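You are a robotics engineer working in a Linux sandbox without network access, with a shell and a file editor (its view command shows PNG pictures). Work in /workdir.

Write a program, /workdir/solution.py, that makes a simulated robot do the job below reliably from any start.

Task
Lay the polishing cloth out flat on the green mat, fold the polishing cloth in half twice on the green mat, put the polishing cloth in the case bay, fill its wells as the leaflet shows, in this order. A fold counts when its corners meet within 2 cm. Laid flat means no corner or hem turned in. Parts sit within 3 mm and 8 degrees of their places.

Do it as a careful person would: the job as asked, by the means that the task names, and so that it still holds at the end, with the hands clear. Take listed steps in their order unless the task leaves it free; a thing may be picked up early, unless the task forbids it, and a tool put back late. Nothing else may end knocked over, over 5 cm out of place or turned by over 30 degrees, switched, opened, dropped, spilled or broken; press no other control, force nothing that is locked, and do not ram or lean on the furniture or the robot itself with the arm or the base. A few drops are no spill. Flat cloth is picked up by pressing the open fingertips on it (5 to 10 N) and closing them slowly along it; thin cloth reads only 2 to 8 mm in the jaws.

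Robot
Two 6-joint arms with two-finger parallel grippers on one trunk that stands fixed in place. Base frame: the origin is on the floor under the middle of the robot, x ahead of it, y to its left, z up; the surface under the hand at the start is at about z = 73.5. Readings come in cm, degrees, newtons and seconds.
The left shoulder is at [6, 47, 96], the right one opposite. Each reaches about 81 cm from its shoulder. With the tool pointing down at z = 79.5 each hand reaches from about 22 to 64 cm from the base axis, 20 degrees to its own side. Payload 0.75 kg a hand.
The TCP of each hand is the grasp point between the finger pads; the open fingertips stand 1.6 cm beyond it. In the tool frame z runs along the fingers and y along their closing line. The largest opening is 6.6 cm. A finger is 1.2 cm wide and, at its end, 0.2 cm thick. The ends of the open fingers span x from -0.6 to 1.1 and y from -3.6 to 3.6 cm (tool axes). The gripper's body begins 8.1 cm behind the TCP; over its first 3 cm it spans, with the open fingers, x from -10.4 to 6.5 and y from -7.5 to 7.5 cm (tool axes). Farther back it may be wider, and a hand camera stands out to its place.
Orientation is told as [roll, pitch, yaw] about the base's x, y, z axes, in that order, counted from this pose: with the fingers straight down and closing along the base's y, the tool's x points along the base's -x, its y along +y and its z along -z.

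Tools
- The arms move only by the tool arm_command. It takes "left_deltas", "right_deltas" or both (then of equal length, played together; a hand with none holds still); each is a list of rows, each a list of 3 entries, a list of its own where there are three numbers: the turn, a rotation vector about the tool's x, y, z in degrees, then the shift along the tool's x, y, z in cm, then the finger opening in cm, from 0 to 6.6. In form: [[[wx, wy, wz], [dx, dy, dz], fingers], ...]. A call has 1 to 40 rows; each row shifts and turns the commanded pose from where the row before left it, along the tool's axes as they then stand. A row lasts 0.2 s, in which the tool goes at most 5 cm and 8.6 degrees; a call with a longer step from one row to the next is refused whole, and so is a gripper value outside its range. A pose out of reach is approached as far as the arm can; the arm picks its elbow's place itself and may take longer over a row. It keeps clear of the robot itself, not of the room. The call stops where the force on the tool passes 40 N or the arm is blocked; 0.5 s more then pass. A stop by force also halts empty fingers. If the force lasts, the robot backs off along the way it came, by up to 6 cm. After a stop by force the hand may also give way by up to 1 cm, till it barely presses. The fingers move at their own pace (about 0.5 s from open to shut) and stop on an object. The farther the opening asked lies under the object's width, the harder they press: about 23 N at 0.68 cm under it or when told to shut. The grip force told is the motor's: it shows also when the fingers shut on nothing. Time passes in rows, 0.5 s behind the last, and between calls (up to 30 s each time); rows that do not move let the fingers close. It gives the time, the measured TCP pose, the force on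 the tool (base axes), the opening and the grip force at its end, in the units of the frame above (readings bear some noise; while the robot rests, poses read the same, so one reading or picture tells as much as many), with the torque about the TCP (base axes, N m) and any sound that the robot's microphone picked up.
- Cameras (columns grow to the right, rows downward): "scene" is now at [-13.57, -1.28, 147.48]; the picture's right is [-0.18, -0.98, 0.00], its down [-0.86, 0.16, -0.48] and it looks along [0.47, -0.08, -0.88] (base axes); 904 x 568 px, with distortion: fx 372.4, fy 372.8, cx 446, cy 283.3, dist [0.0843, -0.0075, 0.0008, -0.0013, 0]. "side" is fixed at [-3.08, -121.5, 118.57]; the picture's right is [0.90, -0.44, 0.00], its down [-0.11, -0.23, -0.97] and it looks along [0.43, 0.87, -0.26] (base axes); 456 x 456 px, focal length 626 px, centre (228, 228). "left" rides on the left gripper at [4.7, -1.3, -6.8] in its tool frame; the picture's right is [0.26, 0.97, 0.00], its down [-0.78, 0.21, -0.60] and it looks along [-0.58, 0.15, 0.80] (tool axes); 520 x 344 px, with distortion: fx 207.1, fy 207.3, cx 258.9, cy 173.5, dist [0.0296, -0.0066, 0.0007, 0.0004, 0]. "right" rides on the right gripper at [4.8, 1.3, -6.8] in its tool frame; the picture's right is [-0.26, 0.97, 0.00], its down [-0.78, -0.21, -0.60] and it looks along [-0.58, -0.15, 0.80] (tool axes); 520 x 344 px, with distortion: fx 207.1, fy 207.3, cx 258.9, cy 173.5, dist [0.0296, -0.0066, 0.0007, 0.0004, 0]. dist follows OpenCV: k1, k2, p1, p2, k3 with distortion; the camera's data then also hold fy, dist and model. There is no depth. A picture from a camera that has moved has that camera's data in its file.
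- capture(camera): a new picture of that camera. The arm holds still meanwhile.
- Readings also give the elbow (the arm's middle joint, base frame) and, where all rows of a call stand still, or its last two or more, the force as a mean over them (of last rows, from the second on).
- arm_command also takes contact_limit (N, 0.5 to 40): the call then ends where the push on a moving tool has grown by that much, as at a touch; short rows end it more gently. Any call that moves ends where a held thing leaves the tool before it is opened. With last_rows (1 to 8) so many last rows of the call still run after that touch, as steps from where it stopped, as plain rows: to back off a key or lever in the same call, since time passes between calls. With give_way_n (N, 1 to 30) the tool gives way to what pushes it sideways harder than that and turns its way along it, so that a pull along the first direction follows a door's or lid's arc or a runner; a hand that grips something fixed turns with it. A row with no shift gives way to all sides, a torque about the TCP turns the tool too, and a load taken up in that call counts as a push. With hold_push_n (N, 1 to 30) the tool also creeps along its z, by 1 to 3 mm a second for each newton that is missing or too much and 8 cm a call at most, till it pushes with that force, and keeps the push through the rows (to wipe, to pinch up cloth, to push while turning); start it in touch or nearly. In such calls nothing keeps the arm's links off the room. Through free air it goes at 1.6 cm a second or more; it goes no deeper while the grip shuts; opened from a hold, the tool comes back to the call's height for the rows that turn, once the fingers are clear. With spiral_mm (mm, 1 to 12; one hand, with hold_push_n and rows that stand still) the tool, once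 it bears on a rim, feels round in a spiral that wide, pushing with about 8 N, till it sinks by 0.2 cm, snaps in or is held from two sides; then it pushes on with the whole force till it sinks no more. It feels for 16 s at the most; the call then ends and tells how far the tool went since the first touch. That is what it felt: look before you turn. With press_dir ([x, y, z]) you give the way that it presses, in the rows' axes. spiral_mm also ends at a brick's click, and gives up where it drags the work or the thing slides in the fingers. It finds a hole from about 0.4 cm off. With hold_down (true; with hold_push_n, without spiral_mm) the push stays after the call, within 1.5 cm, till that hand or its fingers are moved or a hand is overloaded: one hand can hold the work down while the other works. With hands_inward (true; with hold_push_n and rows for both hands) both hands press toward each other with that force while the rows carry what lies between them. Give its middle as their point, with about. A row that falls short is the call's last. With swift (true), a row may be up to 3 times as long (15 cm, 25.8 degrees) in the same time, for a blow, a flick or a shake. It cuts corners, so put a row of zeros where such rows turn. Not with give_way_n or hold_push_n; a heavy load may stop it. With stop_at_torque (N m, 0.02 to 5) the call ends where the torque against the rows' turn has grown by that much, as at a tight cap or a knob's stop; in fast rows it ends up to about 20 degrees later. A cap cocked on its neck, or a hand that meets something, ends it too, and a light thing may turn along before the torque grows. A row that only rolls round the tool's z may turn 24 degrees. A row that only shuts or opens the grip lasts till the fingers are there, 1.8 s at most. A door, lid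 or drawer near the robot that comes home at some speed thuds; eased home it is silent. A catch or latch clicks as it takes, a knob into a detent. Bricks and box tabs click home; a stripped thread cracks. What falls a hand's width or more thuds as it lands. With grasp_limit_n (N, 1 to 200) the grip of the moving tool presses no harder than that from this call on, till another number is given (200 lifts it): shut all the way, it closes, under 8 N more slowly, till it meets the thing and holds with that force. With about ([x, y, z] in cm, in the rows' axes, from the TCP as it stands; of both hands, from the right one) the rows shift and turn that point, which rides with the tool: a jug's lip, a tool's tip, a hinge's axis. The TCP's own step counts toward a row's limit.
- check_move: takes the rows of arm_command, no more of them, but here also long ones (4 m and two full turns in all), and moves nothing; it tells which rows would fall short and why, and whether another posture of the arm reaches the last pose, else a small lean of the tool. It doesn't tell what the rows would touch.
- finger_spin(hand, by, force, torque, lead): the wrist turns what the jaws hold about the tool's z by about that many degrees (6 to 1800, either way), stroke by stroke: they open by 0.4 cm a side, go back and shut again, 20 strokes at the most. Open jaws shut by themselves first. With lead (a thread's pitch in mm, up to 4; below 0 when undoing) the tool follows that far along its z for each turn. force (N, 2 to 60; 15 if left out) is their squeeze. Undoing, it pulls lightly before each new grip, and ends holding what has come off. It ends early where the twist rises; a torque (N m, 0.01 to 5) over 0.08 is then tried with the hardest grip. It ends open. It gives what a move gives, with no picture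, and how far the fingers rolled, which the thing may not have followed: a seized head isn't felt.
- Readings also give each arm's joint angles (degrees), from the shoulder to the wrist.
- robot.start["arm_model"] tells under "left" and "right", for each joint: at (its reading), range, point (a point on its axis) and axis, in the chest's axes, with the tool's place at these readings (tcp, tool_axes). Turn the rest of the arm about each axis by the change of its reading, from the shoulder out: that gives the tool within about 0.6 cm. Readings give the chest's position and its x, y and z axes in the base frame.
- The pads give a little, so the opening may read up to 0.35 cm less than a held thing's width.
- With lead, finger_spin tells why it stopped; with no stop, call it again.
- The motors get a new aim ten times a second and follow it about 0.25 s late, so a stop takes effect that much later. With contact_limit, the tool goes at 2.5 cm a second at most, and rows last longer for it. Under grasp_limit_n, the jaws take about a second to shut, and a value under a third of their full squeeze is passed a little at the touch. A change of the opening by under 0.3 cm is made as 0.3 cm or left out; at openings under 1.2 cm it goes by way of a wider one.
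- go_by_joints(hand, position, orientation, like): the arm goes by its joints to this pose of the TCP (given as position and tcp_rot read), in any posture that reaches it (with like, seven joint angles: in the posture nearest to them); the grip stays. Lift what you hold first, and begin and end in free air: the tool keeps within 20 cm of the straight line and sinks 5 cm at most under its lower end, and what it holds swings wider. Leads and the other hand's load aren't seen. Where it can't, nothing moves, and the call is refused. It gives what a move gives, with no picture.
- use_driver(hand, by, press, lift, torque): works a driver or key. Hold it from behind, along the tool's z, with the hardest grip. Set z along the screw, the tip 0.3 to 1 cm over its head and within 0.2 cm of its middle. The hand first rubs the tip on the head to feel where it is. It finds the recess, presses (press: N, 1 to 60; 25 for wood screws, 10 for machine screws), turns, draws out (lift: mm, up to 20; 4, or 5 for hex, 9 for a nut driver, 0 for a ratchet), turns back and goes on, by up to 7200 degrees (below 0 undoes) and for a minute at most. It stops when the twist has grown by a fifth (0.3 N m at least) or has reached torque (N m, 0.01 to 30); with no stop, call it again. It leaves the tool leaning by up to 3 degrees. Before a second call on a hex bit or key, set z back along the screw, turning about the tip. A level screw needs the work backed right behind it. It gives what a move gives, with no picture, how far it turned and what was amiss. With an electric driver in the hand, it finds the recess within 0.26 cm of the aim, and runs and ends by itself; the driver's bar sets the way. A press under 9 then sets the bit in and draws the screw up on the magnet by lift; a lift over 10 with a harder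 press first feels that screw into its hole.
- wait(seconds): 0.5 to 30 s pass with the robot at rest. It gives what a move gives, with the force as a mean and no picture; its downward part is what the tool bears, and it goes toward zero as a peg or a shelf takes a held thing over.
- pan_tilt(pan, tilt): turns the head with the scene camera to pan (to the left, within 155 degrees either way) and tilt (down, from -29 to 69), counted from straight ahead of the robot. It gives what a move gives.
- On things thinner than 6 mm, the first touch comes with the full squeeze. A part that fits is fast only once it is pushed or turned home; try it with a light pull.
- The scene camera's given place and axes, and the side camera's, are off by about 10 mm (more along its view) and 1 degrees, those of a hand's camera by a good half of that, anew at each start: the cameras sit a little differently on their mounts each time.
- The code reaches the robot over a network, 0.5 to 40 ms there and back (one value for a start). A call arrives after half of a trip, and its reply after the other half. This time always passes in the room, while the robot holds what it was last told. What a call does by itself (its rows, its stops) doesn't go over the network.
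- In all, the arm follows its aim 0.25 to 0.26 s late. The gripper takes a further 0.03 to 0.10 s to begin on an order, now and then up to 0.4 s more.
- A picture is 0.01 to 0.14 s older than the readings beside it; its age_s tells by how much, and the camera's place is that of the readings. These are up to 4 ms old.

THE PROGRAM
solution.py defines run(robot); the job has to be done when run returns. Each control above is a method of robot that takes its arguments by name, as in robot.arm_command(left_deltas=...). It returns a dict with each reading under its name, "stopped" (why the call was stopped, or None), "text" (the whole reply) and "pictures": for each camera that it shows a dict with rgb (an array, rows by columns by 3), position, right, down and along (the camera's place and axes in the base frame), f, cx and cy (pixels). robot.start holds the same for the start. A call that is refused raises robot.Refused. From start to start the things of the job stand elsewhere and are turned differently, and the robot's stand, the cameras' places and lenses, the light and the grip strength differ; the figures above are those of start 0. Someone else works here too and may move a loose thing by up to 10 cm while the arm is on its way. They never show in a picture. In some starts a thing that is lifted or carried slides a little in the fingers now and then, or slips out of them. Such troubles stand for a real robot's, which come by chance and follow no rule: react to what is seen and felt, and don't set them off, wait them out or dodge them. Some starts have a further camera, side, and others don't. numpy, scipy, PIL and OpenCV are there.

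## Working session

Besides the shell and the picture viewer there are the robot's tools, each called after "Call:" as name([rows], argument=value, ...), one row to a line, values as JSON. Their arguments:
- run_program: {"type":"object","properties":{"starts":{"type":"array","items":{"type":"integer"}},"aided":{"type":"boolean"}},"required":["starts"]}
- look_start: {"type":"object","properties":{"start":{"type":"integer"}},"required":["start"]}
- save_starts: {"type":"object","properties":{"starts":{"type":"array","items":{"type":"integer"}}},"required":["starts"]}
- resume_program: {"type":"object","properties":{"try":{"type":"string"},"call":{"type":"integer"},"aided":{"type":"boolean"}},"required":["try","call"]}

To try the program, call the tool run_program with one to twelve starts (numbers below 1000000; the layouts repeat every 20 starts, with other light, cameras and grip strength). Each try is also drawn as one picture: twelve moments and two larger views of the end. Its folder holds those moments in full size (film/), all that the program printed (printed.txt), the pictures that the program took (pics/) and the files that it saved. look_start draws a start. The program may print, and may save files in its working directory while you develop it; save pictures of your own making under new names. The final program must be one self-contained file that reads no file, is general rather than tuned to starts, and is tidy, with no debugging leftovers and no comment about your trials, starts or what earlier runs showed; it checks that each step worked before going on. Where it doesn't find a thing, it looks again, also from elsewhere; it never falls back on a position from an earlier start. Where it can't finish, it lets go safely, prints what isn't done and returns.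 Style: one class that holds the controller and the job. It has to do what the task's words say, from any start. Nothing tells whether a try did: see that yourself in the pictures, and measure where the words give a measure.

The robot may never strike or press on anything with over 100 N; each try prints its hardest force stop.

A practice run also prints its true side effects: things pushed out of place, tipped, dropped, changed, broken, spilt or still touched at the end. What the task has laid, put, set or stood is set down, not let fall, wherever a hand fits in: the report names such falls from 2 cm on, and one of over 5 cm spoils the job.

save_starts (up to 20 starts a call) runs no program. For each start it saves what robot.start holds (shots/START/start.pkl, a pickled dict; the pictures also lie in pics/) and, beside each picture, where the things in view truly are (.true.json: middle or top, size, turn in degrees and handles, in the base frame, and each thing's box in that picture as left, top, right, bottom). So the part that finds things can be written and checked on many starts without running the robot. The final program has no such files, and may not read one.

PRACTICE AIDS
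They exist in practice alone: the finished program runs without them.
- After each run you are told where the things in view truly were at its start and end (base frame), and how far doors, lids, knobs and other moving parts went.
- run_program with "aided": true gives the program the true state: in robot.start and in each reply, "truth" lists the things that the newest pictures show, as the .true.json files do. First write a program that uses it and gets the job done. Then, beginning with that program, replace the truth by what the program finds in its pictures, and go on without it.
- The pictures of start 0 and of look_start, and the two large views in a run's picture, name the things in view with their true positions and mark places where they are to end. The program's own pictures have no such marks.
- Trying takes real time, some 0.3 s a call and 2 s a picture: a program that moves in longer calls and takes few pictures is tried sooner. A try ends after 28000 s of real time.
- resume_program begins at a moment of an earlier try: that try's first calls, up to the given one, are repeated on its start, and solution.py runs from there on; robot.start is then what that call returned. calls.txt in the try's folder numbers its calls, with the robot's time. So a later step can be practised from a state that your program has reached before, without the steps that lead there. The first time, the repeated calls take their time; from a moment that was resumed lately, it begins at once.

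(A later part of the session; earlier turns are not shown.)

```bash
cd /workdir && cat src/60_parts_sight.py src/70_parts.py
```

```text
    # ------------------------------------------ seeing the case and the parts

    def colour_maps(self, camera):
        """For each colour of the parts and the case, how much each pixel has it; judged against the table's wood."""
        rgb = cv2.GaussianBlur(camera["rgb"], (0, 0), 0.6)
        red, blue = self.chroma(rgb)
        light = np.log(rgb[..., 1] + 4)
        wood = (abs(red - 0.08) < 0.08) & (abs(blue + 0.23) < 0.09) & (light > 4.4)
        for values, usual in ((red, 0.08), (blue, -0.23), (light, 5.0)):
            values -= np.median(values[wood]) if wood.sum() > 500 else usual
        lit, neutral = above(light, -2.2, 0.4), above(0.27, abs(red), 0.1)
        maps = {"red": above(red + blue, 0.4, 0.3) * above(red, 0.2, 0.15),
                "green": above(-red - blue, 0.35, 0.3) * above(0.15, blue, 0.1) * above(-red, 0.2, 0.15),
                "blue": above(blue - red, 0.6, 0.3) * above(blue, 0.2, 0.1),
                "yellow": above(-blue, 0.3, 0.3) * above(0.25, abs(red), 0.1) * above(light, -0.9, 0.3),
                "brown": above(red - blue, 0.09, 0.1) * above(-light, 0.2, 0.25) * above(0.3, abs(red), 0.1),
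                "cool": above(blue - red, 0.15, 0.15) * above(blue, 0.08, 0.08) * lit,
                "dark": above(-light, 0.7, 0.5) * neutral * above(blue, -0.2, 0.1)}
        maps["slate"] = np.maximum(maps["cool"] * neutral, maps["dark"])
        maps["grey"] = maps["cool"] * neutral * above(light, -0.4, 0.3)
        maps["plain"] = np.ones_like(light)
        if camera["name"] in HANDS:
            maps["plain"] -= self.behind_fingers(camera)
        return {colour: (values * maps["plain"]).astype(np.float32) for colour, values in maps.items()}

    def likeness(self, camera, maps, name, feet, axes):
        """How well a part with these feet and axes fits the picture: about 1 where it is, 0 elsewhere."""
        bands = [band for band in PARTS[name]["bands"] if band[3]]
        view = unit(camera["at"] - feet - axes * bands[-1][1] / 2)
        end_on = (view * axes).sum(-1)
        near = unit(view - axes * end_on[:, None] + 1e-6)
        frame = np.stack([near, np.cross(axes, near), axes * np.ones_like(near)], 1)
        side_on = np.sqrt(1 - end_on ** 2)
        total, weights = 0, 0

        def seen(colour, points):
            pixels = self.project(camera, feet[:, None] + np.array(points, float) @ frame)
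            return self.sample(maps[colour], pixels).mean(1), self.sample(maps["plain"], pixels).mean(1)

        def ring(radius, z, angles):
            return [toward(angle) * radius + UP * z for angle in angles]

        for low, high, radius, colour in bands:
            heights = low + (high - low) * vec(0.2, 0.5, 0.8)
            patches = [([p for z in heights for p in ring(radius, z, (-55, -15, 15, 55))],
                        [p for z in heights for p in ring(radius + 0.35, z, (-90, 90))], (high - low) * side_on)]
            if high == bands[-1][1]:
                patches.append((ring(radius - 0.2, high, range(0, 360, 30)) + ring(radius / 2, high, range(0, 360, 90)),
                                ring(radius + 0.35, high, range(90, 271, 20)), 1.6 * radius * np.maximum(end_on, 0)))
            if low == 0:
                patches.append((ring(radius, 0.25, (-45, -15, 15, 45)), ring(radius + 0.4, -0.1, (-45, -15, 15, 45)), 0.6))
            for inside, outside, size in patches:
                (match, shown), (spill, _) = seen(colour, inside), seen(colour, outside)
                weight = size * (2 if high == bands[-1][1] else 1)
                total, weights = total + weight * (match - spill * shown), weights + weight * (0.3 + 0.7 * shown)
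        return total / weights

    def search_part(self, camera, maps, name, feet, axis=UP):
        """The likeliest of these feet, refined, and its likeness."""
        for step in (0.25, 0.06, None):
            scores = self.likeness(camera, maps, name, feet, axis)
            foot = feet[scores > scores.max() - 0.01].mean(0) if step is None else feet[scores.argmax()]
            if step:
                feet = foot + grid(5 * step, 5 * step, step)
        return foot, scores.max()

    def in_case(self, x, y, z=CASE_Z):
        return at_height(self.case + self.case_axes @ vec(x, y, 0), z)

    def search_case(self, camera, maps, centres, yaws):
        """The likeliest of these places of the case by its grey block of wells: (likeness, centre, yaw)."""
        wells = np.array([part["well"] for part in PARTS.values()])
        block = vec(0, -9.8, 0) + grid(9.45, 4.65, 1.55)
        block = block[(norm(block[:, None, :2] - wells[:, :2]) - wells[:, 2]).min(1) > 0.35]
        around = vec(0, -9.8, 0) + grid(10.8, 6, 1.2)
        around = around[(around[:, 0] > 10.5) | (abs(around[:, 1] + 9.8) > 5.5)]
        holes = np.array([vec(x, y, 0) + toward(angle) * radius / 2 for x, y, radius in wells for angle in (0, 120, 240)])
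        options = []
        for yaw in yaws:
            grey = [self.sample(maps["grey"], self.project(camera, centres[:, None] + points @ turn(UP * yaw).T)).mean(1)
                    for points in (block, around, holes)]
            scores = grey[0] - 0.7 * grey[1] - 0.5 * grey[2]
            options.append((scores.max(), centres[scores > scores.max() - 0.005].mean(0), yaw))
        return max(options, key=lambda option: option[0])

    def case_edges(self, camera, focus=None):
        """The rims of the empty wells and of their block; the well of the part named as focus counts most."""
        def grey(colours):
            red, blue = self.chroma(colours)
            return (abs(red) < 0.16) & (blue > -0.1) & (blue < 0.25) & (colours[..., 1] > 50)

        def hole(inside, outside):
            return 1.0 * (grey(outside) & (outside[..., 1] > 1.2 * inside[..., 1]) & (abs(self.chroma(inside)[0]) < 0.25))

        def near_side(inside, outside):
            return 1.0 * (grey(inside) & grey(outside) & (inside[..., 1] > 1.12 * outside[..., 1] + 4))

        def far_side(inside, outside):
            return 1.0 * (grey(inside) & (inside[..., 1] > 80) & ((inside[..., 1] > 1.2 * outside[..., 1])
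                          | (self.chroma(inside)[1] - self.chroma(outside)[1] > 0.12)))

        def rim(inside, outside):
            return 1.0 * ((outside[..., 1] > 1.5 * inside[..., 1]) & (self.chroma(outside)[1] < -0.1))

        edges = []
        for name in (name for name in PARTS if name not in self.seated):
            x, y, radius = PARTS[name]["well"]
            out = np.array([toward(angle) for angle in range(0, 360, 3 if name == focus else 12)])
            edges.append((self.in_case(x, y, FLOOR_Z + WELL_DEPTH) + out * radius, np.cross(UP, out), out, hole))
        for start, end, count in (((10, -15), (10, -4.6), 14), ((10, -4.6), (-10, -4.6), 22), ((-10, -4.6), (-10, -15), 14),
                                  ((-10, -15), (10, -15), 22), ((10, -4.6), (10, 15), 14)):
            strength, z = (rim, CASE_Z + 0.2) if end[1] > 0 else (far_side, CASE_Z)
            start, end = self.in_case(*start, z), self.in_case(*end, z)
            if (camera["at"] - start) @ unit(np.cross(end - start, UP)) > 1:
                strength = near_side
            along = np.tile(end - start, (count, 1))
            edges.append((start + along * np.linspace(0.04, 0.96, count)[:, None], along, np.cross(along, UP), strength))
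        return edges

    def covered(self, camera, places):
        """The pixels that the fingers and the parts at {name: (foot, axis)} cover."""
        covered = self.behind_fingers(camera) if camera["name"] in HANDS else np.zeros(camera["rgb"].shape[:2], np.uint8)
        for name, (foot, axis) in places.items():
            across = unit(np.cross(axis, vec(1, 0.1, 0.2)))
            ring = np.array([turn(axis * angle) @ across for angle in range(0, 360, 30)])
            for low, high, radius, _ in PARTS[name]["bands"]:
                points = np.concatenate([foot + axis * z + ring * (radius + 0.08) for z in (low, high)])
                if name in self.seated:
                    points[:, 2] = np.maximum(points[:, 2], CASE_Z)
                if ((points - camera["at"]) @ camera["axes"][:, 2]).min() > 1:
                    pixels = np.clip(self.project(camera, points), -999, 1999).astype(np.int32)
                    cv2.fillConvexPoly(covered, cv2.convexHull(pixels), 1)
        return covered

    def seat(self, name):
        """Where a part's foot stands in its well."""
        return self.in_case(*PARTS[name]["well"][:2], FLOOR_Z)

    def seats(self):
        return {name: (self.seat(name), UP) for name in self.seated}

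    def fit_to_case(self, camera, widths, spread, held=None):
        """The change that puts the camera right by the case's edges, and how many points on them show."""
        places = self.seats()
        if held:
            point, axes = self.pose_behind(camera)
            places[held] = (point + axes @ self.held[0], axes @ self.held[1])
        plain = 1 - self.covered(camera, places)
        change, seen = self.fit_camera(dict(camera, rgb=camera["rgb"] * plain[..., None]),
                                       self.case_edges(camera, held), widths, spread)
        return change, seen.sum()

    def find_case(self, camera, maps, centres, yaws):
        """Look for the case at these places; False if it does not show."""
        likeness, centre, yaw = self.search_case(camera, maps, centres, yaws)
        if likeness < 0.3:
            return False
        self.case, self.case_axes = centre, turn(UP * yaw)
        change, seen = self.fit_to_case(camera, (5, 3, 2), vec(3, 3, 0, 0, 0, 3))
        if seen >= 30:
            back = turn(-UP * change[5])
            self.case = at_height(camera["at"] + back @ (centre - camera["at"] - change[:3]), CASE_Z)
            self.case_axes = back @ self.case_axes
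        self.trace("case %.2f seen %d %s yaw %.1f" % (likeness, seen, self.case - self.mat, rotvec(self.case_axes)[2]), [])
        return True

    def survey(self):
        """Find the case and the parts that stand on the table; False if the case does not show."""
        self.park()
        camera = self.look("scene")
        maps = self.colour_maps(camera)
        if not self.find_case(camera, maps, self.on_mat(5, -38, CASE_Z) + grid(14, 16, 0.8), range(-40, 41, 5)):
            return False
        feet = self.on_mat(-2, -34, TABLE_Z) + grid(22, 32, 0.5)
        feet = feet[(np.abs((feet - self.case) @ self.case_axes)[:, :2] > vec(10.5, 15.5)).any(1)]
        self.places = self.seats()
        for name in (name for name in PARTS if name not in self.seated):
            plain = 1 - self.covered(camera, self.places)
            foot, likeness = self.search_part(camera, {colour: m * plain for colour, m in maps.items()}, name, feet)
            self.trace("%s %.2f %s" % (name, likeness, foot - self.mat), [])
            if likeness > 0.4:
                self.places[name] = (foot, UP)
        return True

    def fit_held(self, camera, name):
        """Find how the part sits between the fingers, from the edges of its rings; False if they do not show."""
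        view = dict(camera, at=self.mount["right"][0], axes=self.mount["right"][1])
        rgb = cv2.GaussianBlur(camera["rgb"], (0, 0), 1)
        level = cv2.GaussianBlur(rgb, (0, 0), 5).mean(-1, keepdims=True) + 12
        gx, gy = (cv2.Sobel(rgb, -1, *order, scale=1 / 8) / level for order in ((1, 0), (0, 1)))
        slopes = np.stack([(gy * gy).mean(-1), -2 * (gx * gy).mean(-1), (gx * gx).mean(-1)], -1)
        foot, axis = self.held
        near = unit(np.cross(axis, np.cross(view["at"] - foot, axis)))
        frame = np.stack([near, np.cross(axis, near), axis])
        arcs = [(z, radius, angle) for z, radius, half in PARTS[name]["rings"]
                for angle in np.linspace(-half, half, 20)]
        weights = np.array([2.0 if z == 0 or half == 180 else 1 for z, _, half in PARTS[name]["rings"]]).repeat(20)
        points = foot + np.array([toward(angle) * radius + UP * z for z, radius, angle in arcs]) @ frame
        along = np.array([toward(angle + 90) for _, _, angle in arcs]) @ frame
        u, v = unit(self.project(view, points + along * 1e-2) - self.project(view, points)).T
        change = np.zeros(4)
        for halves, counts in (((1.2, 0, 1.6, 24), (25, 1, 17, 17)), ((0.15, 0.1, 0.3, 3), (7, 5, 7, 7)),
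                               ((0.05, 0.04, 0.1, 1), (5, 5, 5, 5))):
            steps = np.meshgrid(*(np.linspace(-half, half, count) for half, count in zip(halves, counts)))
            changes = change + np.stack(steps, -1).reshape(-1, 4)
            moved = points @ turn(changes[:, 3:] * vec(0, -1, 0)) + changes[:, None, :3]
            pixels = self.project(view, moved)
            slope = np.sqrt(np.abs((self.sample(slopes, pixels) * np.stack([u * u, u * v, v * v], -1)).sum(-1)))
            slope[:, :20] *= above(pixels[:, 30, 1] - pixels[:, 10, 1], 4, 2)[:, None]  # the ring over it may hide the foot
            scores = slope / (slope + 0.05) @ weights / weights.sum()
            best = (scores - 0.02 * np.minimum(norm(changes / vec(0.5, 0.2, 0.5, 2.5)), 8)).argmax()
            change = changes[best]
        self.trace("held %.2f change %s" % (scores[best], change), [])
        if scores[best] > 0.42:
            tilt = turn(vec(0, change[3], 0))
            self.held = (tilt @ foot + change[:3], tilt @ axis)
        return scores[best] > 0.42

    def place_by_case(self):
        """Look at the case with the right hand to learn that arm's error there; False if it does not show."""
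        for x, y, z in ((-13, -8, 90), (-15, -3, 93), (-11, -13, 88)):
            point = self.in_case(x, y, z)
            axes = self.leaning("right", point, 0)
            if axes is not None:
                self.approach({"right": (point, axes)}, None)
                if self.look_at_case((18, 9, 4, 2), (1, 1, 0.6, 1.5, 1.5, 2)):
                    return True
        return False

    def look_at_case(self, widths, spread, held=None):
        """Learn the right arm's error anew from the case in its hand's picture; False if too little of it shows."""
        camera = self.look("right")
        if held:
            self.fit_held(camera, held)
        change, seen = self.fit_to_case(camera, widths, vec(*spread), held)
        self.trace("case seen %d change %s" % (seen, change), [])
        self.last_camera = self.moved(camera, change)
        if seen >= 25:
            self.note_arm_error("right", camera["read"], self.pose_behind(self.moved(camera, change)))
        return seen >= 25

    # ------------------------------------------------------ filling the wells

    @staticmethod
    def tips_on(name, foot, axes):
        """Where the fingertips are when a tool with these axes holds a part that stands at foot."""
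        return foot + UP * (PARTS[name]["grip"] + 0.8 * -axes[2, 2]) + axes[:, 2] * 0.8

    @staticmethod
    def width_of(name):
        return 2 * max(radius for _, _, radius, _ in PARTS[name]["bands"])

    def grasp_axes(self, name, foot, lean, spare):
        """The tool's axes, with this lean, that hold the part at foot best clear of the others; or None."""
        options = []
        for change in range(-100, 101, 10):
            axes = tool_axes(self.bearing("right", foot) + change, lean)
            tips = self.tips_on(name, foot, axes)
            if all(self.reaches("right", tips + UP * z, axes) for z in (-1, 4)):
                room = self.clearance(tips, axes, self.width_of(name) + spare, [name])
                options.append((min(room, spare / 2) - abs(change) / 100, axes))
        return max(options, key=lambda option: option[0])[1] if options else None

    def part_from_hand(self, name, reach):
        """Place a part anew by the right hand's picture; False if it is not within reach of where it was."""
        camera = self.look("right")
        foot, likeness = self.search_part(camera, self.colour_maps(camera), name,
                                          self.places[name][0] + grid(reach, reach, 0.3))
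        self.trace("%s seen %.2f moved %s" % (name, likeness, foot - self.places[name][0]), [])
        if likeness > 0.4:
            self.places[name] = (foot, UP)
        return likeness > 0.4

    def take_part(self, name):
        """Grip a standing part with the lean that its well needs, and lift it; False if it is not held."""
        hand, part = "right", PARTS[name]
        lean = next((lean for lean in range(0, 46, 3) if self.grasp_axes(name, self.seat(name) + UP, lean, 1) is not None), None)
        axes = None if lean is None else self.grasp_axes(name, self.places[name][0], lean, 2)
        if axes is None:
            return False
        over = part["bands"][-1][1] - part["grip"] + 1.6
        opening = self.width_of(name) + 2

        def tips(height):
            return self.tips_on(name, self.places[name][0], axes) + UP * height

        self.approach({hand: (at_height(tips(0), TRAVEL_Z - 2), axes)}, OPEN)
        if not self.part_from_hand(name, 4):
            return False
        self.move(hand, tips(over + 0.8), axes, opening)
        self.steer({hand: (tips(over), axes)})
        if not self.part_from_hand(name, 1.5):
            return False
        for height in np.r_[np.arange(over - 0.5, 0.3, -1.1), 0.2, 0]:
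            self.steer({hand: (tips(height), axes)})
        self.trace("at part, off %s" % (self.pose(hand)[0] - tips(0)), [hand])
        self.grip({hand: [0, 0, 0]})
        point, turned = self.pose(hand)
        foot, upright = turned.T @ (self.places[name][0] - point), turned.T @ UP
        upright = unit(upright * vec(1, 0, 1))
        self.held = (foot * vec(1, 0, 1), upright)
        self.move(hand, at_height(self.aim(hand)[0], TRAVEL_Z - 3 + part["grip"]), step=2.5)
        self.trace("lifted", [hand])
        del self.places[name]
        self.lean = lean
        return self.holds_part(name)

    def holds_part(self, name):
        if self.reading["right_opening"] < self.width_of(name) * 0.6:
            self.held = None
        return self.held is not None

    def held_place(self):
        point, axes = self.pose("right")
        return point + axes @ self.held[0], axes @ self.held[1]

    def holding_pose(self, foot, axes):
        """The hand's pose, near these axes, that holds the part upright with its foot there."""
        axis = axes @ self.held[1]
        axes = turn(unit(np.cross(axis, UP)) * np.degrees(np.arccos(np.clip(axis[2], -1, 1)))) @ axes
        return foot - axes @ self.held[0], axes

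    def hold_over(self, seat, heights, axes):
        for height in heights:
            self.steer({"right": self.holding_pose(seat + UP * (WELL_DEPTH + height), axes)})

    def lower_into(self, seat):
        """Lower the held part into its well till it meets something; gives how high over its seat it then is.

        The joints stick and slip under small corrections but repeat a whole stroke well, so the stroke
        is rehearsed over the well till it ends at its middle, and only then carried through.
        """
        hand, mark = "right", seat + UP * (WELL_DEPTH + 0.55)
        end, axes = self.aim(hand)
        end = end + mark - self.held_place()[0]
        out = self.bearing(hand, seat)
        aside = UP * 2.4 - toward(out) * 0.9 + toward(out + 90) * 1.1

        def stroke(depth):
            self.play(self.route([{hand: (point, axes, None)} for point in
                                  (end + UP * 2, end + aside, end + aside, end + UP * 1.6, end - UP * depth)], 0.55))

        log = []
        for count in range(6):
            stroke(0)
            miss = self.held_place()[0] - mark
            log.append("%s F%.0f" % (miss.round(2), self.reading["right_ft_force"][2]))
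            end = end - miss * (1 if count < 2 else 0.6)
            if norm(miss[:2]) < 0.08 and count:
                break
        free, end = self.reading[hand + "_ft_force"][2], end - toward(out) * 0.14  # the wrist trails outward
        stroke(1.1)
        for count in range(11):
            miss, push = self.held_place()[0] - seat, self.reading[hand + "_ft_force"][2] - free
            log.append("%s F%.0f" % (miss.round(2), self.reading["right_ft_force"][2]))
            on_rim = miss[2] > WELL_DEPTH - 0.45
            if count > 4 if on_rim else push > 7:
                break
            shift = UP * np.clip((push - 4) / 12, -0.3, 0.3) - unit(at_height(miss, 0)) * 0.25 if on_rim else -UP * 0.4
            self.move(hand, self.aim(hand)[0] + shift)
        self.trace("lowered " + " ".join(log), [])
        return self.held_place()[0][2] - seat[2]

    def insert_part(self, name):
        """Stand the held part in its well and let go; False if it is lost or does not go in."""
        hand = "right"
        for attempt in range(6):
            seat = self.seat(name)
            axes = self.grasp_axes(name, seat + UP, self.lean, 1.2)
            if attempt % 3 == 0:
                point = at_height(self.holding_pose(seat, axes)[0], TRAVEL_Z - 3 + PARTS[name]["grip"]) - toward(yaw_of(axes)) * 2
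                self.approach({hand: (point, self.leaning(hand, point, yaw_of(axes), self.lean))}, 0)
                if not self.holds_part(name):
                    return False
                self.look_at_case((16, 8, 3, 2), (1, 1, 0.5, 1.2, 1.2, 1.5), name)
                self.debug(name, "high")
            self.move(hand, *self.holding_pose(seat + UP * (WELL_DEPTH + 6), axes), step=2)
            self.hold_over(seat, (5, 4.5), axes)
            self.look_at_case((7, 3, 2), (0.5, 0.5, 0.15, 0.3, 0.3, 0.7), name)
            self.hold_over(seat, (3.3, 2.4), axes)
            self.look_at_case((3, 2), (0.2, 0.2, 0, 0, 0, 0.3), name)
            self.debug(name, "low")
            if not self.holds_part(name):
                return False
            if self.lower_into(seat) < 0.8:
                break
        else:
            return False
        self.release_part()
        return True

    def release_part(self):
        hand = "right"
        self.grip({hand: [self.reading[hand + "_opening"] + 1.3] * 2})
        self.held = None
        start, turned = self.pose(hand)
        for height in (0.5, 1.5, 3, 5):
            self.steer({hand: (start + UP * height, turned)})
        self.move(hand, self.aim(hand)[0] + UP * 4)
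```

```bash
cd /workdir && cat dev.py && cat tmp/exp_cyc.py && cat tmp/ed.py && cat rs.sh lg2.sh
```

```text
import glob,sys,time,pickle
_src=''.join(open(f).read() for f in sorted(glob.glob('/workdir/src/[0-9]*.py')))
exec(compile(_src,'/workdir/tmp/all.py','exec'))
try: open('/workdir/tmp/all.py','w').write(_src)
except OSError: pass
np.set_printoptions(precision=2,suppress=True,linewidth=200)
def rpy(R): return Rotation.from_matrix(R@TOOL_DOWN).as_euler('xyz',degrees=True)
import builtins
def print(*a,**k):
    with open('log.txt','a') as f: builtins.print(*a,**k,file=f)
class Spy:
    """Robot wrapper that keeps the truth and prints stops."""
    def __init__(s,robot):
        s.r=robot; s.start=robot.start; s.Refused=robot.Refused; s.truth=robot.start.get('truth'); s.n=0; s.clock=0
    def __getattr__(s,name):
        def call(**kw):
            r=getattr(s.r,name)(**kw); s.n+=1; s.clock=r.get('clock',s.clock)
            if name=='capture' and 'truth' in r: s.truth=r['truth']
            if r.get('stopped'): print(f'  [{s.n}] STOP',r['stopped'][:160])
            if name=='arm_command':
                for l in r['text'].split('\n'):
                    if not l.startswith(('left_','right_','clock','chest','head','left joints allow','right joints allow','truth','stops so far')) and not r.get('stopped') and l.strip(): print(f'  [{s.n}] TEXT',l[:250])
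            return r
        return call
class Dev(Job):
    def __init__(s,robot):
        super().__init__(Spy(robot)); s.k=0
    def thing(s,name):
        for t in s.robot.truth or []:
            if t['name']==name: return t
    def show(s,h,tag=''):
        r=s.reading; p,R=s.pose(h); a,B=s.aim(h)
        print(f"[{s.robot.n}] {tag} t={r['clock']} {h} aim {a} {rpy(B).round()} off {p-a} F {r[h+'_ft_force']} op {r[h+'_opening']} gf {r[h+'_grip_force']}")
    def offset(s):
        t=s.thing('green mat'); return s.mat-np.array(t['top']) if t else np.zeros(3)
    def corners(s):
        t=s.thing('polishing cloth'); return t and np.array(t['own_corners'])+s.offset()
    def topview(s,cam,x0=-26,x1=24,y0=-44,y1=46,res=0.125,z=73.8):
        X=np.stack(np.meshgrid(np.arange(x1,x0,-res)+s.mat[0],np.arange(y1,y0,-res)+s.mat[1],[z],indexing='ij'),-1)[:,:,0]
        im=np.clip(s.sample(cam['rgb'],s.project(cam,X)),0,255).astype(np.uint8)[...,::-1].copy()
        return im,lambda p:(int((s.mat[1]+y1-p[1])/res),int((s.mat[0]+x1-p[0])/res))
    def snap(s,tag,cam=None,marks=()):
        cam=cam or s.look('scene'); im,px=s.topview(cam); c=s.corners(); t=s.thing('polishing cloth')
        if c is not None:
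            for i,p in enumerate(c): cv2.circle(im,px(p),2,(255,0,0),-1); cv2.putText(im,str(i),px(p),0,.5,(255,255,255))
            print(f'[{s.robot.n}] SNAP {s.k} {tag} t={s.robot.clock}',(c-s.mat).round(1).tolist(),'top',t['top_z'],'open',t['lies_open'])
        for p,d in marks: cv2.circle(im,px(p),5,(0,255,255) if d<1.2 else (0,0,255),1)
        cv2.putText(im,f'{s.k} {tag}',(3,16),0,.6,(0,255,255),2); cv2.imwrite(f'top_{s.k:02d}.png',im)
        pickle.dump((tag,dict(cam,rgb=np.clip(cam['rgb'],0,255).astype(np.uint8)),s.mat,s.mat_axes,c,t),open(f'snap_{s.k:02d}.pkl','wb')); s.k+=1
        pickle.dump(({k:v for k,v in s.__dict__.items() if k!='robot' and not callable(v)},s.robot.n,s.robot.truth),open(f'state_{s.k-1:02d}.pkl','wb'))
        return cam
    @classmethod
    def restore(cls,robot,folder,k):
        s=cls.__new__(cls); d,n,t=pickle.load(open(f'/workdir/runs/{folder}/state_{k:02d}.pkl','rb')); s.__dict__.update(dict(dict(places={},seated=[],case=None,case_axes=np.eye(3),held=None,lean=0,lowest_at=None,true_corner=False),**d)); s.robot=Spy(robot); s.robot.n=n; s.robot.truth=t
        for h in HANDS:
            if norm(s.pose(h)[0]-s.aim(h)[0])>3: s.command[h]=s.read_tcp(h)
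        return s
    def setup(s):
        s.park(); assert s.calibrate_head()
        for h in HANDS: assert s.calibrate_arm(h); print(h,s.mount[h][0]-s.told_mount[h][0],[e for _,e in s.arm_errors[h]])
        print('mat',s.mat,rotvec(s.mat_axes),'offset',s.offset(),'head',s.head_error,s.gains)
    def side(s,tag):
        try: cv2.imwrite(f'side_{tag}.png',np.asarray(s.robot.capture(camera='side')['pictures']['side']['rgb'])[...,::-1])
        except Exception as e: pass
    def trace(s,tag,hands):
        r=s.reading
        print(f"[{s.robot.n}] {tag} t={r['clock']}",*[f"| {h[0]} at {(s.pose(h)[0]-s.mat).round(1)} lag {(s.aim(h)[0]-s.pose(h)[0]).round(1)} yaw {yaw_of(s.pose(h)[1]):.0f} lean {np.degrees(np.arccos(-s.pose(h)[1][2,2])):.0f} F {r[h+'_ft_force']} op {r[h+'_opening']} gf {r[h+'_grip_force']}" for h in hands])
        if tag in ('hang',): s.side(f'{s.robot.n:03d}')
    def see_cloth(s):
        s.park(); cam=s.look('scene'); look=s.look; park=s.park
        s.look=lambda n:cam; s.park=lambda:None
        try: r=super().see_cloth()
        finally: del s.look, s.park
        s.snap('see',cam,[(k['tip'],s.corner_doubt(k)) for k in r['corners']] if r else ())
        if r: print('    area %.0f sides %.1f %.1f over %.1f'%(r['area'],*r['sides'],s.overhang(r)),*[f"| {(k['tip']-s.mat)[:2].round(1)} y{k['yaw']:.0f} a{k['angle']:.0f} b{k['blunt']:.1f} r{k['runs'][0]:.0f},{k['runs'][1]:.0f} d{s.corner_doubt(k):.1f}" for k in r['corners'][:4]])
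        return r
    def shot(s,h,tag,centre=None,half=55,zoom=3):
        """Upright close-up from a hand's camera, saved as cu_NN.png."""
        cam=s.look(h); c=s.project(cam,s.pose(h)[0] if centre is None else centre)
        im=cv2.getRectSubPix(np.clip(255*(cam['rgb']/255)**0.7,0,255).astype(np.uint8),(2*half,2*half),tuple(np.clip(c,0,519).astype(float)))[::-1,::-1,::-1]
        im=cv2.resize(im,(250,250),interpolation=cv2.INTER_CUBIC); cv2.putText(im,tag,(3,14),0,.45,(0,255,255))
        cv2.imwrite(f'cu_{len(glob.glob("cu_*.png")):02d}.png',im)
    def look_away(s):
        s.park(); s.robot.pan_tilt(pan=150,tilt=-20)
def variant():
    import os
    n=len(glob.glob('/workdir/tmp/var_*')); open(f'/workdir/tmp/var_{n}','w').close(); return n
def near(cs,p): return min(cs,key=lambda k:norm((k['tip']-p)[:2]))
def view(s,name,tag,centre,half=14):
    """Crop of half cm round a point from any camera, saved as a close-up."""
    cam=s.camera_of(s.robot.capture(camera=name)['pictures'][name]) if name=='side' else s.look(name)
    c=s.project(cam,centre); n=int(cam['lens'][0,0]*half/((centre-cam['at'])@cam['axes'][:,2]))
    im=cv2.getRectSubPix(np.clip(255*(cam['rgb']/255)**0.8,0,255).astype(np.uint8),(2*n,2*n),tuple(c.astype(float)))[...,::-1]
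    if name in HANDS: im=im[::-1,::-1]
    im=cv2.resize(im,(250,250),interpolation=cv2.INTER_CUBIC); cv2.putText(im,tag,(3,14),0,.45,(0,255,255))
    cv2.imwrite(f'cu_{len(glob.glob("cu_*.png")):02d}.png',im)
def spread(s):
    c=s.corners(); print('SPREAD 3d %.2f 2d %.2f'%(norm(c[:,None]-c[None]).max(),norm((c[:,None]-c[None])[...,:2]).max()))
def truth(s):
    s.robot.capture(camera='scene'); return s.corners()
def save_pic(s,cam,tag):
    pickle.dump((dict(cam,rgb=np.clip(cam['rgb'],0,255).astype(np.uint8)),s.mat,s.mat_axes,s.corners(),s.reading[cam['name']+'_opening'] if cam['name'] in HANDS else 0),open(f'pic_{tag}.pkl','wb'))
def _debug(s,name,tag):
    cam=s.last_camera; im=np.clip(255*(cam['rgb']/255)**0.8,0,255).astype(np.uint8)[...,::-1].copy(); im=cv2.resize(im,None,fx=2,fy=2,interpolation=cv2.INTER_CUBIC)
    dot=lambda P,c:[cv2.circle(im,tuple((q*2+.5).round().astype(int).tolist()),0,c,-1) for q in np.clip(s.project(cam,P),-9,999)]
    for e in s.case_edges(cam): dot(e[0],(0,255,255))
    p,R=s.pose_behind(cam); f,a=p+R@s.held[0],R@s.held[1]; ring=np.array([turn(a*t)@unit(np.cross(a,vec(1,0,0))) for t in range(0,360,10)])
    for z,r,_ in PARTS[name]['rings']: dot(f+a*z+ring*r,(255,0,255))
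    im=im[::-1,::-1][190:,330:730].copy(); cv2.putText(im,name+' '+tag,(3,14),0,.5,(0,255,255)); cv2.imwrite(f'cu_{len(glob.glob("cu_*.png")):02d}.png',im)
    pickle.dump((name,tag,dict(cam,rgb=np.clip(cam['rgb'],0,255).astype(np.uint8)),{k:v for k,v in s.__dict__.items() if k not in('robot','last_camera') and not callable(v)}),open(f'dbg_{len(glob.glob("dbg_*.pkl")):02d}.pkl','wb'))
Dev.debug=_debug
def parts_truth(s):
    s.robot.capture(camera='scene'); c=s.thing('optics care case')
    print('case',c and (c['centre'],c['yaw']),*[(t['name'][:7],(np.array(t['centre'])-(c['centre'] if c else 0))[:2].round(1).tolist(),t['foot_top_z'][0],t['tilt']) for t in s.robot.truth if t['name'] in ('lens spray','dust blower','swab tube','dusting brush','grease pot','colour filter')])
def jac(s,h):
    m=s.robot.start['arm_model'][h]; q=np.array(s.reading[h+'_joint angles'])-m['at']; R=np.eye(3); t=np.zeros(3); cols=[]; p=s.read_tcp(h)[0]-s.robot.start['chest position']
    for i in range(7):
        a=R@np.array(m['axis'][i],float); o=R@np.array(m['point'][i],float)+t
        if i!=2: cols.append(np.r_[np.cross(a,p-o)*np.pi/180,a])
        D=turn(a*q[i]); R=D@R; t=D@(t-o)+o
    return np.array(cols).T
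_play=Job.play
def play(s,rows,**o):
    r=_play(s,rows,**o)
    if getattr(s,'jlog',None) is not None:
        h='right'; p,R=s.read_tcp(h); c,C=s.command[h]; J=jac(s,h)
        s.jlog.append((s.robot.n,np.array(s.reading[h+'_joint angles'])[[0,1,3,4,5,6]],np.linalg.solve(J,np.r_[c-p,rotvec(C@R.T)]),J,p,R,s.reading[h+'_ft_force']))
    return r
Dev.play=play
import os
START=int(os.getcwd().split('start')[-1]) if 'start' in os.getcwd() else int(os.environ.get('START',0))
def report(s,tag,sight):
    c=s.corners(); c=c[np.argsort([heading(p-c.mean(0))%360 for p in c])]
    print('R',tag,'a%.0f'%sight['area'],'lnrf',norm(np.roll(c,-1,0)-c).round(1),'diag',norm(c[:2]-c[2:]).round(1),'z',(c[:,2]-MAT_Z).round(1),'top %.1f'%(s.thing('polishing cloth')['top_z']-MAT_Z),'over %.1f'%s.overhang(sight),'#%d'%(s.k-1))
def hems(s,tag=''):
    c=s.corners(); c=c[np.argsort([wrap(heading(p-c.mean(0))+45) for p in c])]
    print('HEMS',tag,'near right far left',norm(np.roll(c,-1,0)-c).round(1),'z',(c[:,2]-MAT_Z).round(1),'x',(c[:,0]-s.mat[0]).round(1))
def strip_report(s,sight):
    c=s.corners(); c=c[np.argsort(c[:,1])]; out=[]
    for pair in (c[2:],c[:2]):
        lo,hi=pair[np.argsort(pair[:,2])]; out.append((hi-lo).round(1))
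    print('R fold1 top-lower left',out[0],'right',out[1],'hem',(c.mean(0)-s.mat).round(1),'sides',np.round(sight['sides'],1),'#%d'%(s.k-1))
def square_report(s,across):
    c=s.corners(); d=(c-c.mean(0))@turn(UP*across)
    print('R square along',d[:,0].round(1),'out',d[:,1].round(1),'z',(c[:,2]-MAT_Z).round(1),'SPREAD %.2f'%norm(c[:,None]-c[None]).max(),'#%d'%(s.k-1))
import sys; sys.path.insert(0,'/workdir')
from dev import *
from dev import print
import traceback
class X(Dev):
    LIMIT=480
    stage=None
    def see_cloth(s):
        if s.robot.clock>s.LIMIT+150: raise RuntimeError('time')
        s.sight=super().see_cloth(); return s.sight
    def is_flat(s,sight,lenience=0):
        r=super().is_flat(sight,lenience)
        if r: report(s,'flat %s'%r,sight)
        return r
    def draw_out(s,sight,i,f): print('R draw',i); return super().draw_out(sight,i,f)
    def lay_out(s,c,way,i): r=super().lay_out(c,way,i); print('R','AB'[int(way>0)]+('' if r else '-fail')+('-in' if i>2 else '')+'@%.0f'%s.robot.clock); return r
    def pull_corners(s,sight): print('R pull'); return super().pull_corners(sight)
    def peek(s,tag):
        if s.stage is not None and tag in ('down','hung','tilted','laid'):
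            c=truth(s); s.stage.append((tag,c,{h:s.pose(h) for h in HANDS},dict((h,s.reading[h+'_opening']) for h in HANDS),getattr(s,'across',0)))
    def views(s,sight,n):
        a=s.fold_heading+90; centre=at_height(sight['box'].mean(0),MAT_Z); corner=s.box_corner(sight,a+45)['tip']
        for tag,h,p,yaw in (('o','left',centre+UP*15+toward(a+90)*2,a-90),('a','left',corner+UP*5,a-135),('b','left',corner+UP*7,a-90),('c','left',corner+UP*6+toward(a+45)*3,a-135),('r','right',centre+UP*13-toward(a)*2,a)):
            if tag=='r': s.park()
            axes=s.leaning(h,p,yaw)
            if axes is None: print('R no view',tag); continue
            s.approach({h:(p,axes)},OPEN); cam=s.look_placed(h); save_pic(s,cam,'%d%s'%(n,tag))
        s.park()
    def cycle(s,n,rng):
        s.BACK=rng.choice([16.5,19]); s.SHIFT=rng.choice([0.3,0.7]); s.TILT=rng.choice([0,30]); v=dict(B=float(s.BACK),S=float(s.SHIFT),T=int(s.TILT))
        sight=s.lay_flat()
        if sight is None: return False
        r=s.fold_once(sight); s.put_down(); sight=s.see_cloth(); print('R fold_once',r,'strip?',s.is_strip(sight),'a%.0f'%sight['area']); strip_report(s,sight)
        if not s.is_strip(sight): return True
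        c0=s.corners(); k0=s.k-1; s.stage=[]; r=s.fold_again(sight); stage,s.stage=s.stage,None; s.put_down(); sight=s.see_cloth()
        print('R fold_again',r,v,'square?',s.is_square(sight),'a%.0f'%sight['area'],np.round(sight['sides'],1),'t=%.0f'%s.robot.clock)
        if not r:
            s.layered=True
            return True
        square_report(s,s.across)
        pickle.dump(dict(v=v,strip=c0,k0=k0,grip=s.strip,stage=stage,end=s.corners(),across=s.across,k=s.k-1,sight=sight,mat=s.mat),open('cyc_%d.pkl'%n,'wb'))
        s.views(sight,n)
        if s.robot.clock>330 or START//20%2:
            r=s.stow_cloth(sight); s.put_down(); r2=s.cloth_in_bay(); s.snap('bay'); c=s.corners(); b=s.in_case(*BAY[:2])
            print('R bay',r,r2,((c-b)@s.case_axes)[:,:2].mean(0).round(1),'z',(c[:,2]-FLOOR_Z).round(1),'SPREAD %.2f'%norm(c[:,None]-c[None]).max()); return False
        print('R unfold'); s.unfold(sight,s.fold_heading+135)
        return True
def run(robot):
    s=Dev(robot); s.__class__=X; s.across=0; rng=np.random.default_rng(START)
    try:
        s.setup(); s.survey()
        for n in range(9):
            if not s.cycle(n,rng) or s.robot.clock>s.LIMIT+30: break
    except Exception: print(traceback.format_exc())
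    finally: s.held=None; s.look_away()
def sub(p,a,b,n=1):
    p={'H':'src/00_head.py','A':'src/10_arms.py','C':'src/20_cams.py','CS':'src/30_cloth_sight.py','CH':'src/40_cloth_hand.py','FL':'src/45_flat.py','FO':'src/50_fold.py','S':'src/60_parts_sight.py','P':'src/70_parts.py','J':'src/90_job.py'}.get(p,p)
    t=open(p).read(); assert t.count(a)==n,(p,a,t.count(a)); open(p,'w').write(t.replace(a,b))
def put(p,name,text):
    """Replace the method name (with its decorator) by text."""
    import re
    p={'H':'src/00_head.py','A':'src/10_arms.py','C':'src/20_cams.py','CS':'src/30_cloth_sight.py','CH':'src/40_cloth_hand.py','FL':'src/45_flat.py','FO':'src/50_fold.py','S':'src/60_parts_sight.py','P':'src/70_parts.py','J':'src/90_job.py'}.get(p,p)
    t=open(p).read(); m=re.search(r'(    @staticmethod\n)?    def %s\(.*?(?=\n\n    (?:def |@|# -)|\Z)'%name,t,re.S); assert m,name
    new=t[:m.start()]+text.strip('\n')+t[m.end():] if text.strip() else t[:m.start()].rstrip('\n')+t[m.end():]
    open(p,'w').write(new.rstrip('\n')+'\n')
#!/bin/bash
for d in runs/$1*; do echo "== ${d#runs/} L$((${d##*start}%20))"; grep -E '^R |Error' $d/log.txt | sed 's/^R //; s/  */ /g; s/\[ /[/g; s/ diag [^z]*z/ z/; s/top-lower //; s/ lnrf.* top / top /; s/ t=/@/; s/draw 1.1/draw/' | cut -c1-${2:-130} | awk '/^(draw|pull|A[-@]|B[-@]|fold_once|unfold|flat)/{printf "%s; ",$0; next}{print}'; echo "stops: force $(grep -c 'STOP.*force' $d/log.txt) left $(grep -c 'STOP.*left the' $d/log.txt) short $(grep -c 'short by' $d/log.txt)"; done
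#!/bin/bash
cat runs/$1*/log.txt | grep -v '^    area' | sed 's/ F \[[^]]*\]//g; s/ gf [0-9.]*//g; s/ t=[0-9.]*//; s/  */ /g' | cut -c1-${2:-200}
```

```bash
cd /workdir && for r in 093 094 095 096; do for d in runs/${r}_*; do grep -E '^R (fold1|square along|fold_again|bay)' $d/log.txt | sed "s/^R /${d#runs/} /; s/  */ /g" | cut -c1-170; done; done; cat tmp/t2.py
```

```text
093_start400 fold1 top-lower left [0.1 0. 0.3] right [ 0.1 -0.8 0.6] hem [-3.4 0.3 0.3] sides [15.1 30.3] #5
093_start400 fold_again True
093_start400 square along [ 1.3 0.8 -3.5 1.4] out [ 0.3 -0. 1.3 -1.6] z [0.2 0.1 0.1 0.5] SPREAD 5.74 #6
093_start400 bay True [5.2 6.6] z [0.3 0.1 0.1 0.7] top 2.5 SPREAD 4.54 t=279
093_start402 fold1 top-lower left [0.2 0.2 0.5] right [ 0.1 -0.1 0.6] hem [-0.5 -1.3 0.4] sides [15.2 30.3] #4
093_start402 fold_again True
093_start402 square along [ 0.3 0.3 0.3 -0.9] out [ 0.3 -0.5 -0.5 0.8] z [0.5 0.3 0.1 1. ] SPREAD 2.01 #5
093_start402 bay True [5.2 6.4] z [0.5 0.3 0.1 1. ] top 2.6 SPREAD 1.70 t=256
093_start404 fold1 top-lower left [-24.1 1.1 0. ] right [0.3 1.2 0.3] hem [-3.2 -6.1 0.2] sides [21.3 29.7] #8
093_start404 fold1 top-lower left [0.2 0.2 0.9] right [ 0.3 -0.2 0.5] hem [-3.8 3. 1.3] sides [15.8 30.2] #15
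093_start404 fold_again True
093_start404 square along [ 0.4 -0.3 0.2 -0.2] out [ 0.1 -0.1 -0.6 0.5] z [1. 0.1 0.1 1.7] SPREAD 1.98 #16
093_start404 bay True [5.7 6.7] z [0.8 0.1 0.1 1.5] top 2.1 SPREAD 1.49 t=633
093_start406 fold1 top-lower left [0.2 0.3 0.2] right [ 0.3 -0.6 0.3] hem [0.1 0. 0.2] sides [15. 30.4] #4
093_start406 fold_again False
093_start406 fold1 top-lower left [-0.2 -0.7 0.3] right [ 0.2 -0.1 0.2] hem [-0. -0.1 0.2] sides [15.2 30.2] #5
093_start406 fold_again True
093_start406 square along [ 0.6 -0.1 -0.1 -0.4] out [ 0.4 -0.5 -0.3 0.4] z [0.4 0.2 0.1 0.5] SPREAD 1.10 #6
093_start406 bay True [4.1 6.7] z [0.2 0.1 0.1 0.6] top 2.0 SPREAD 2.79 t=289
093_start408 fold1 top-lower left [0.1 0.3 0.4] right [ 0.4 -0.2 0.8] hem [0.3 3.4 0.4] sides [15.3 30.3] #5
093_start408 fold_again True
093_start408 square along [ 0.4 -0.5 0.2 -0.1] out [ 0.8 -0.8 -1.4 1.5] z [0.1 0.2 0.1 0.4] SPREAD 2.93 #6
093_start408 bay True [6.8 4.9] z [0.2 0.3 0.1 0.6] top 2.7 SPREAD 1.79 t=270
093_start414 fold1 top-lower left [-3.4 -1.2 0.2] right [0.2 1.4 1. ] hem [-3.8 -2.7 0.6] sides [14.6 30.2] #9
093_start414 fold_again True
093_start414 square along [ 2.4 3.9 7.3 -13.6] out [-0.1 -2.7 0.3 2.5] z [ 2.3 1.1 0.4 -0.1] SPREAD 21.00 #10
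093_start414 fold1 top-lower left [-4. -2.7 1.9] right [17.8 4.3 1.2] hem [-8.5 6.2 0.9] sides [18.4 22.5] #10
093_start427 fold1 top-lower left [0.2 0.2 0.4] right [ 0.2 -0.7 0.1] hem [-2.7 3.1 0.2] sides [15.3 30.2] #5
093_start427 fold_again False
093_start427 fold1 top-lower left [0.2 0.2 0.4] right [ 0.2 -0.7 0.1] hem [-2.7 3.1 0.2] sides [15.4 30.2] #6
093_start427 fold_again False
093_start427 fold1 top-lower left [0.2 0.2 0.4] right [ 0.2 -0.7 0.1] hem [-2.7 3.1 0.2] sides [15.4 30.2] #7
093_start427 fold_again False
093_start427 fold1 top-lower left [0.2 0.2 0.4] right [ 0.2 -0.7 0.1] hem [-2.7 3.1 0.2] sides [15.4 30.1] #8
093_start427 fold_again False
093_start427 fold1 top-lower left [0.2 0.2 0.4] right [ 0.2 -0.7 0.1] hem [-2.7 3.1 0.2] sides [15.3 30.1] #9
093_start427 fold_again False
093_start427 fold1 top-lower left [-0.1 0.1 0.4] right [ 0.1 -0.7 0.2] hem [-2.9 3.1 0.2] sides [10. 15.4] #10
093_start430 fold1 top-lower left [0.1 0.4 0.1] right [0.3 0.3 0.4] hem [-0.6 -2. 0.9] sides [15.3 30.4] #8
093_start430 fold_again False
093_start430 fold1 top-lower left [ 0. -0.7 0.3] right [0.2 0.3 0.2] hem [-0.6 -2.1 1. ] sides [15.5 29.7] #9
093_start430 fold_again True
093_start430 square along [ 0. 0.1 0.1 -0.2] out [ 0.4 -0.3 -0.6 0.5] z [1. 0.2 0.1 0.9] SPREAD 1.39 #10
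093_start430 bay True [4.2 6.5] z [1.1 0.3 0.1 1.2] top 2.2 SPREAD 1.27 t=439
093_start438 fold1 top-lower left [-0.2 -0.3 0.1] right [0. 0.3 0.7] hem [-4.2 3.2 0.3] sides [15.6 30.2] #9
093_start438 fold_again False
093_start438 fold1 top-lower left [-0.3 -0.3 0.2] right [0. 0.3 0.6] hem [-4. 3. 0.3] sides [15.3 30.1] #10
093_start438 fold_again False
093_start438 fold1 top-lower left [-0.5 -0.9 0.2] right [-0.1 0.5 0.7] hem [-5.5 2.7 0.3] sides [15.9 29. ] #11
093_start438 fold_again True
093_start438 square along [-0. 0.7 -0. -0.7] out [ 0.2 -0.2 -0.4 0.5] z [0.3 0.3 0.1 0.4] SPREAD 1.57 #12
093_start438 bay True [6. 6.4] z [0.3 0.3 0.1 0.5] top 1.8 SPREAD 1.41 t=549
095_start442 fold1 top-lower left [0. 0.4 0.7] right [ 0.1 -0.4 0.9] hem [-0.8 -1.6 0.5] sides [15.4 30.3] #4
095_start442 fold_again True {'B': 19.0, 'S': 0.0, 'T': 30} square? True a234 [15.6 15.8] t=221
095_start442 square along [-0. -0.1 0.5 -0.3] out [ 0.6 -0.2 -0.9 0.5] z [0.4 0.2 0.1 1.1] SPREAD 1.97 #5
095_start449 fold1 top-lower left [0.1 0.2 0.6] right [0. 0. 0.7] hem [0.2 2.3 0.4] sides [15.5 30.3] #7
095_start449 fold_again True {'B': 19.0, 'S': 0.4, 'T': 0} square? True a233 [15.4 15.7] t=304
095_start449 square along [ 0.1 -0.1 0.3 -0.3] out [ 0.3 -0.5 -0.6 0.7] z [0.5 0.4 0.1 1.1] SPREAD 1.74 #8
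096_start463 fold1 top-lower left [0.3 0.5 0.3] right [0.3 0.7 0. ] hem [-0. 0.1 0.5] sides [15.4 30.5] #7
096_start463 fold_again True {'B': 19.0, 'S': 0.7, 'T': 0} square? False a255 [17.2 19.1] t=366
096_start463 square along [ 5.8 2.9 -2. -6.6] out [-0.8 1.6 -4.4 3.4] z [0.6 0.6 0.3 0.2] SPREAD 13.10 #8
096_start463 bay True False [ 1.6 10.3] z [ 0.5 0.8 -0.1 2.9] SPREAD 17.93
096_start464 fold1 top-lower left [0. 0.4 0.2] right [ 0.2 -0.3 0.7] hem [-3.4 2.9 0.3] sides [15.2 30.4] #5
096_start464 fold_again True {'B': 16.5, 'S': 0.7, 'T': 0} square? False a239 [15.5 17.5] t=245
096_start464 square along [ 1.8 -1.6 -1.1 0.9] out [-1.1 1.1 1. -0.8] z [0.2 0.6 0.1 0.5] SPREAD 4.07 #6
096_start464 bay True True [6.8 6.2] z [0.2 0.7 0.1 0.6] SPREAD 3.86
096_start467 fold1 top-lower left [0.4 0.4 0.5] right [ 0.2 -0.2 0.1] hem [-3.6 -0.2 0.3] sides [15.1 30.6] #8
096_start467 fold_again True {'B': 16.5, 'S': 0.7, 'T': 30} square? True a219 [15.5 15.6] t=356
096_start467 square along [ 1.2 1.1 -1.8 -0.6] out [-1.1 0.4 1. -0.4] z [0.5 0.1 0.8 1.3] SPREAD 3.67 #9
096_start467 bay True True [6.6 6.7] z [0.6 0.1 0.3 0.8] SPREAD 6.00
096_start480 fold1 top-lower left [0.1 0.2 0.1] right [ 0.4 -0.3 0.7] hem [-3.6 0. 0.3] sides [15.3 30.4] #4
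096_start480 fold_again True {'B': 19.0, 'S': 0.7, 'T': 0} square? True a230 [15.6 16.4] t=218
096_start480 square along [ 1.7 -0.8 -1.5 0.6] out [-1.4 1.1 1.2 -0.9] z [0.2 0.6 0.1 0.5] SPREAD 4.12 #5
096_start482 fold1 top-lower left [0.1 0.6 0.7] right [-0.1 0.7 0.4] hem [-0.5 -3.2 0.5] sides [15.3 30.1] #8
096_start482 fold_again True {'B': 16.5, 'S': 0.7, 'T': 0} square? True a233 [15.3 16.4] t=349
096_start482 square along [ 1.8 -1.1 -1.9 1.2] out [-1.7 1.2 1. -0.5] z [0.1 0.1 0.1 0.7] SPREAD 4.49 #9
096_start482 bay True False [8.6 4.7] z [2.2 0.1 0.2 2.1] SPREAD 5.28
096_start488 fold1 top-lower left [ 0.8 -0.5 0.1] right [ 0.4 -0.9 0.7] hem [-1. 3.6 0.3] sides [15. 30.1] #5
096_start488 fold_again True {'B': 19.0, 'S': 0.3, 'T': 30} square? True a218 [15.1 15.5] t=235
096_start488 square along [-0.2 0.5 0. -0.3] out [ 0.9 -1.4 0.3 0.3] z [0.7 0.6 0.1 0.8] SPREAD 2.41 #6
096_start488 fold1 top-lower left [0.1 1.3 0. ] right [1. 1.1 0.1] hem [-1.5 2.7 0.3] sides [15.1 30.7] #10
096_start488 fold_again True {'B': 16.5, 'S': 0.3, 'T': 30} square? True a229 [15.8 16.9] t=448
096_start488 square along [-1.6 1.5 0.6 -0.5] out [ 1.4 -1.6 0.1 0. ] z [0.5 0.6 0.8 0.1] SPREAD 4.32 #11
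096_start488 bay True True [4. 6.7] z [0.6 0.6 0.6 0.1] SPREAD 4.78
096_start491 fold1 top-lower left [0. 0.4 0.5] right [0.2 0. 0.4] hem [-3.5 -2.8 0.3] sides [15.3 30.3] #5
096_start491 fold_again True {'B': 16.5, 'S': 0.7, 'T': 0} square? True a234 [15.9 17.3] t=241
096_start491 square along [ 1.6 -1.2 -1.2 0.7] out [-1.1 1.1 0.9 -0.8] z [0.2 0.4 0.1 0.7] SPREAD 3.53 #6
096_start496 fold1 top-lower left [ 3.4 -2.1 0.4] right [-0.6 -2. 0.1] hem [-3.7 0.2 0.6] sides [16.6 31.7] #9
096_start496 fold_again True {'B': 16.5, 'S': 0.7, 'T': 30} square? True a217 [15.1 16.4] t=412
096_start496 square along [ 2.2 -0.1 -1.6 -0.6] out [-1.3 1.4 1.1 -1.1] z [0.2 0.1 0.1 1.1] SPREAD 4.50 #10
096_start496 bay True True [5. 6.8] z [0.9 0.1 0.1 0.6] SPREAD 5.63
096_start499 fold1 top-lower left [0.2 0.2 0.2] right [0.2 0. 0.6] hem [-3.4 3.4 0.3] sides [15.1 30. ] #4
096_start499 fold_again True {'B': 19.0, 'S': 0.7, 'T': 0} square? True a220 [15.3 16.3] t=228
096_start499 square along [ 1.5 -1. 0.1 -0.5] out [-1.4 1.3 -0.2 0.3] z [0.3 0.3 0.1 0.5] SPREAD 3.68 #5
import sys; sys.path.insert(0,'/workdir')
from dev import *
from builtins import print
for f in sorted(glob.glob('runs/%s*/cyc_*.pkl'%sys.argv[1])):
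    d=pickle.load(open(f,'rb')); hem,fold,far=d['grip']; a=unit(hem-fold); n=np.cross(UP,a)
    print(f[5:-4],d['v'],far,'strip left/right len',((d['strip']-hem)@n).round(2))
    for tag,c,poses,op,across in d['stage']:
        if c is None: continue
        p=poses[far][0]; q=poses[OTHER[far]][0]; u=unit(p-q); w=unit(np.cross(UP,u)); v=np.cross(u,w)
        print('  ',tag,'along',((c-p)@u).round(1),'side',((c-p)@w).round(1),'up',((c-p)@v).round(1),'gap %.1f'%norm(p-q),'z %.1f %.1f'%(p[2]-MAT_Z,q[2]-MAT_Z),list(op.values()))
    c=d['end']; e=(c-c.mean(0))@turn(UP*d['across']); print('   end along',e[:,0].round(1),'out',e[:,1].round(1),'z',(c[:,2]-MAT_Z).round(1),'%.2f'%norm(c[:,None]-c[None]).max())
```

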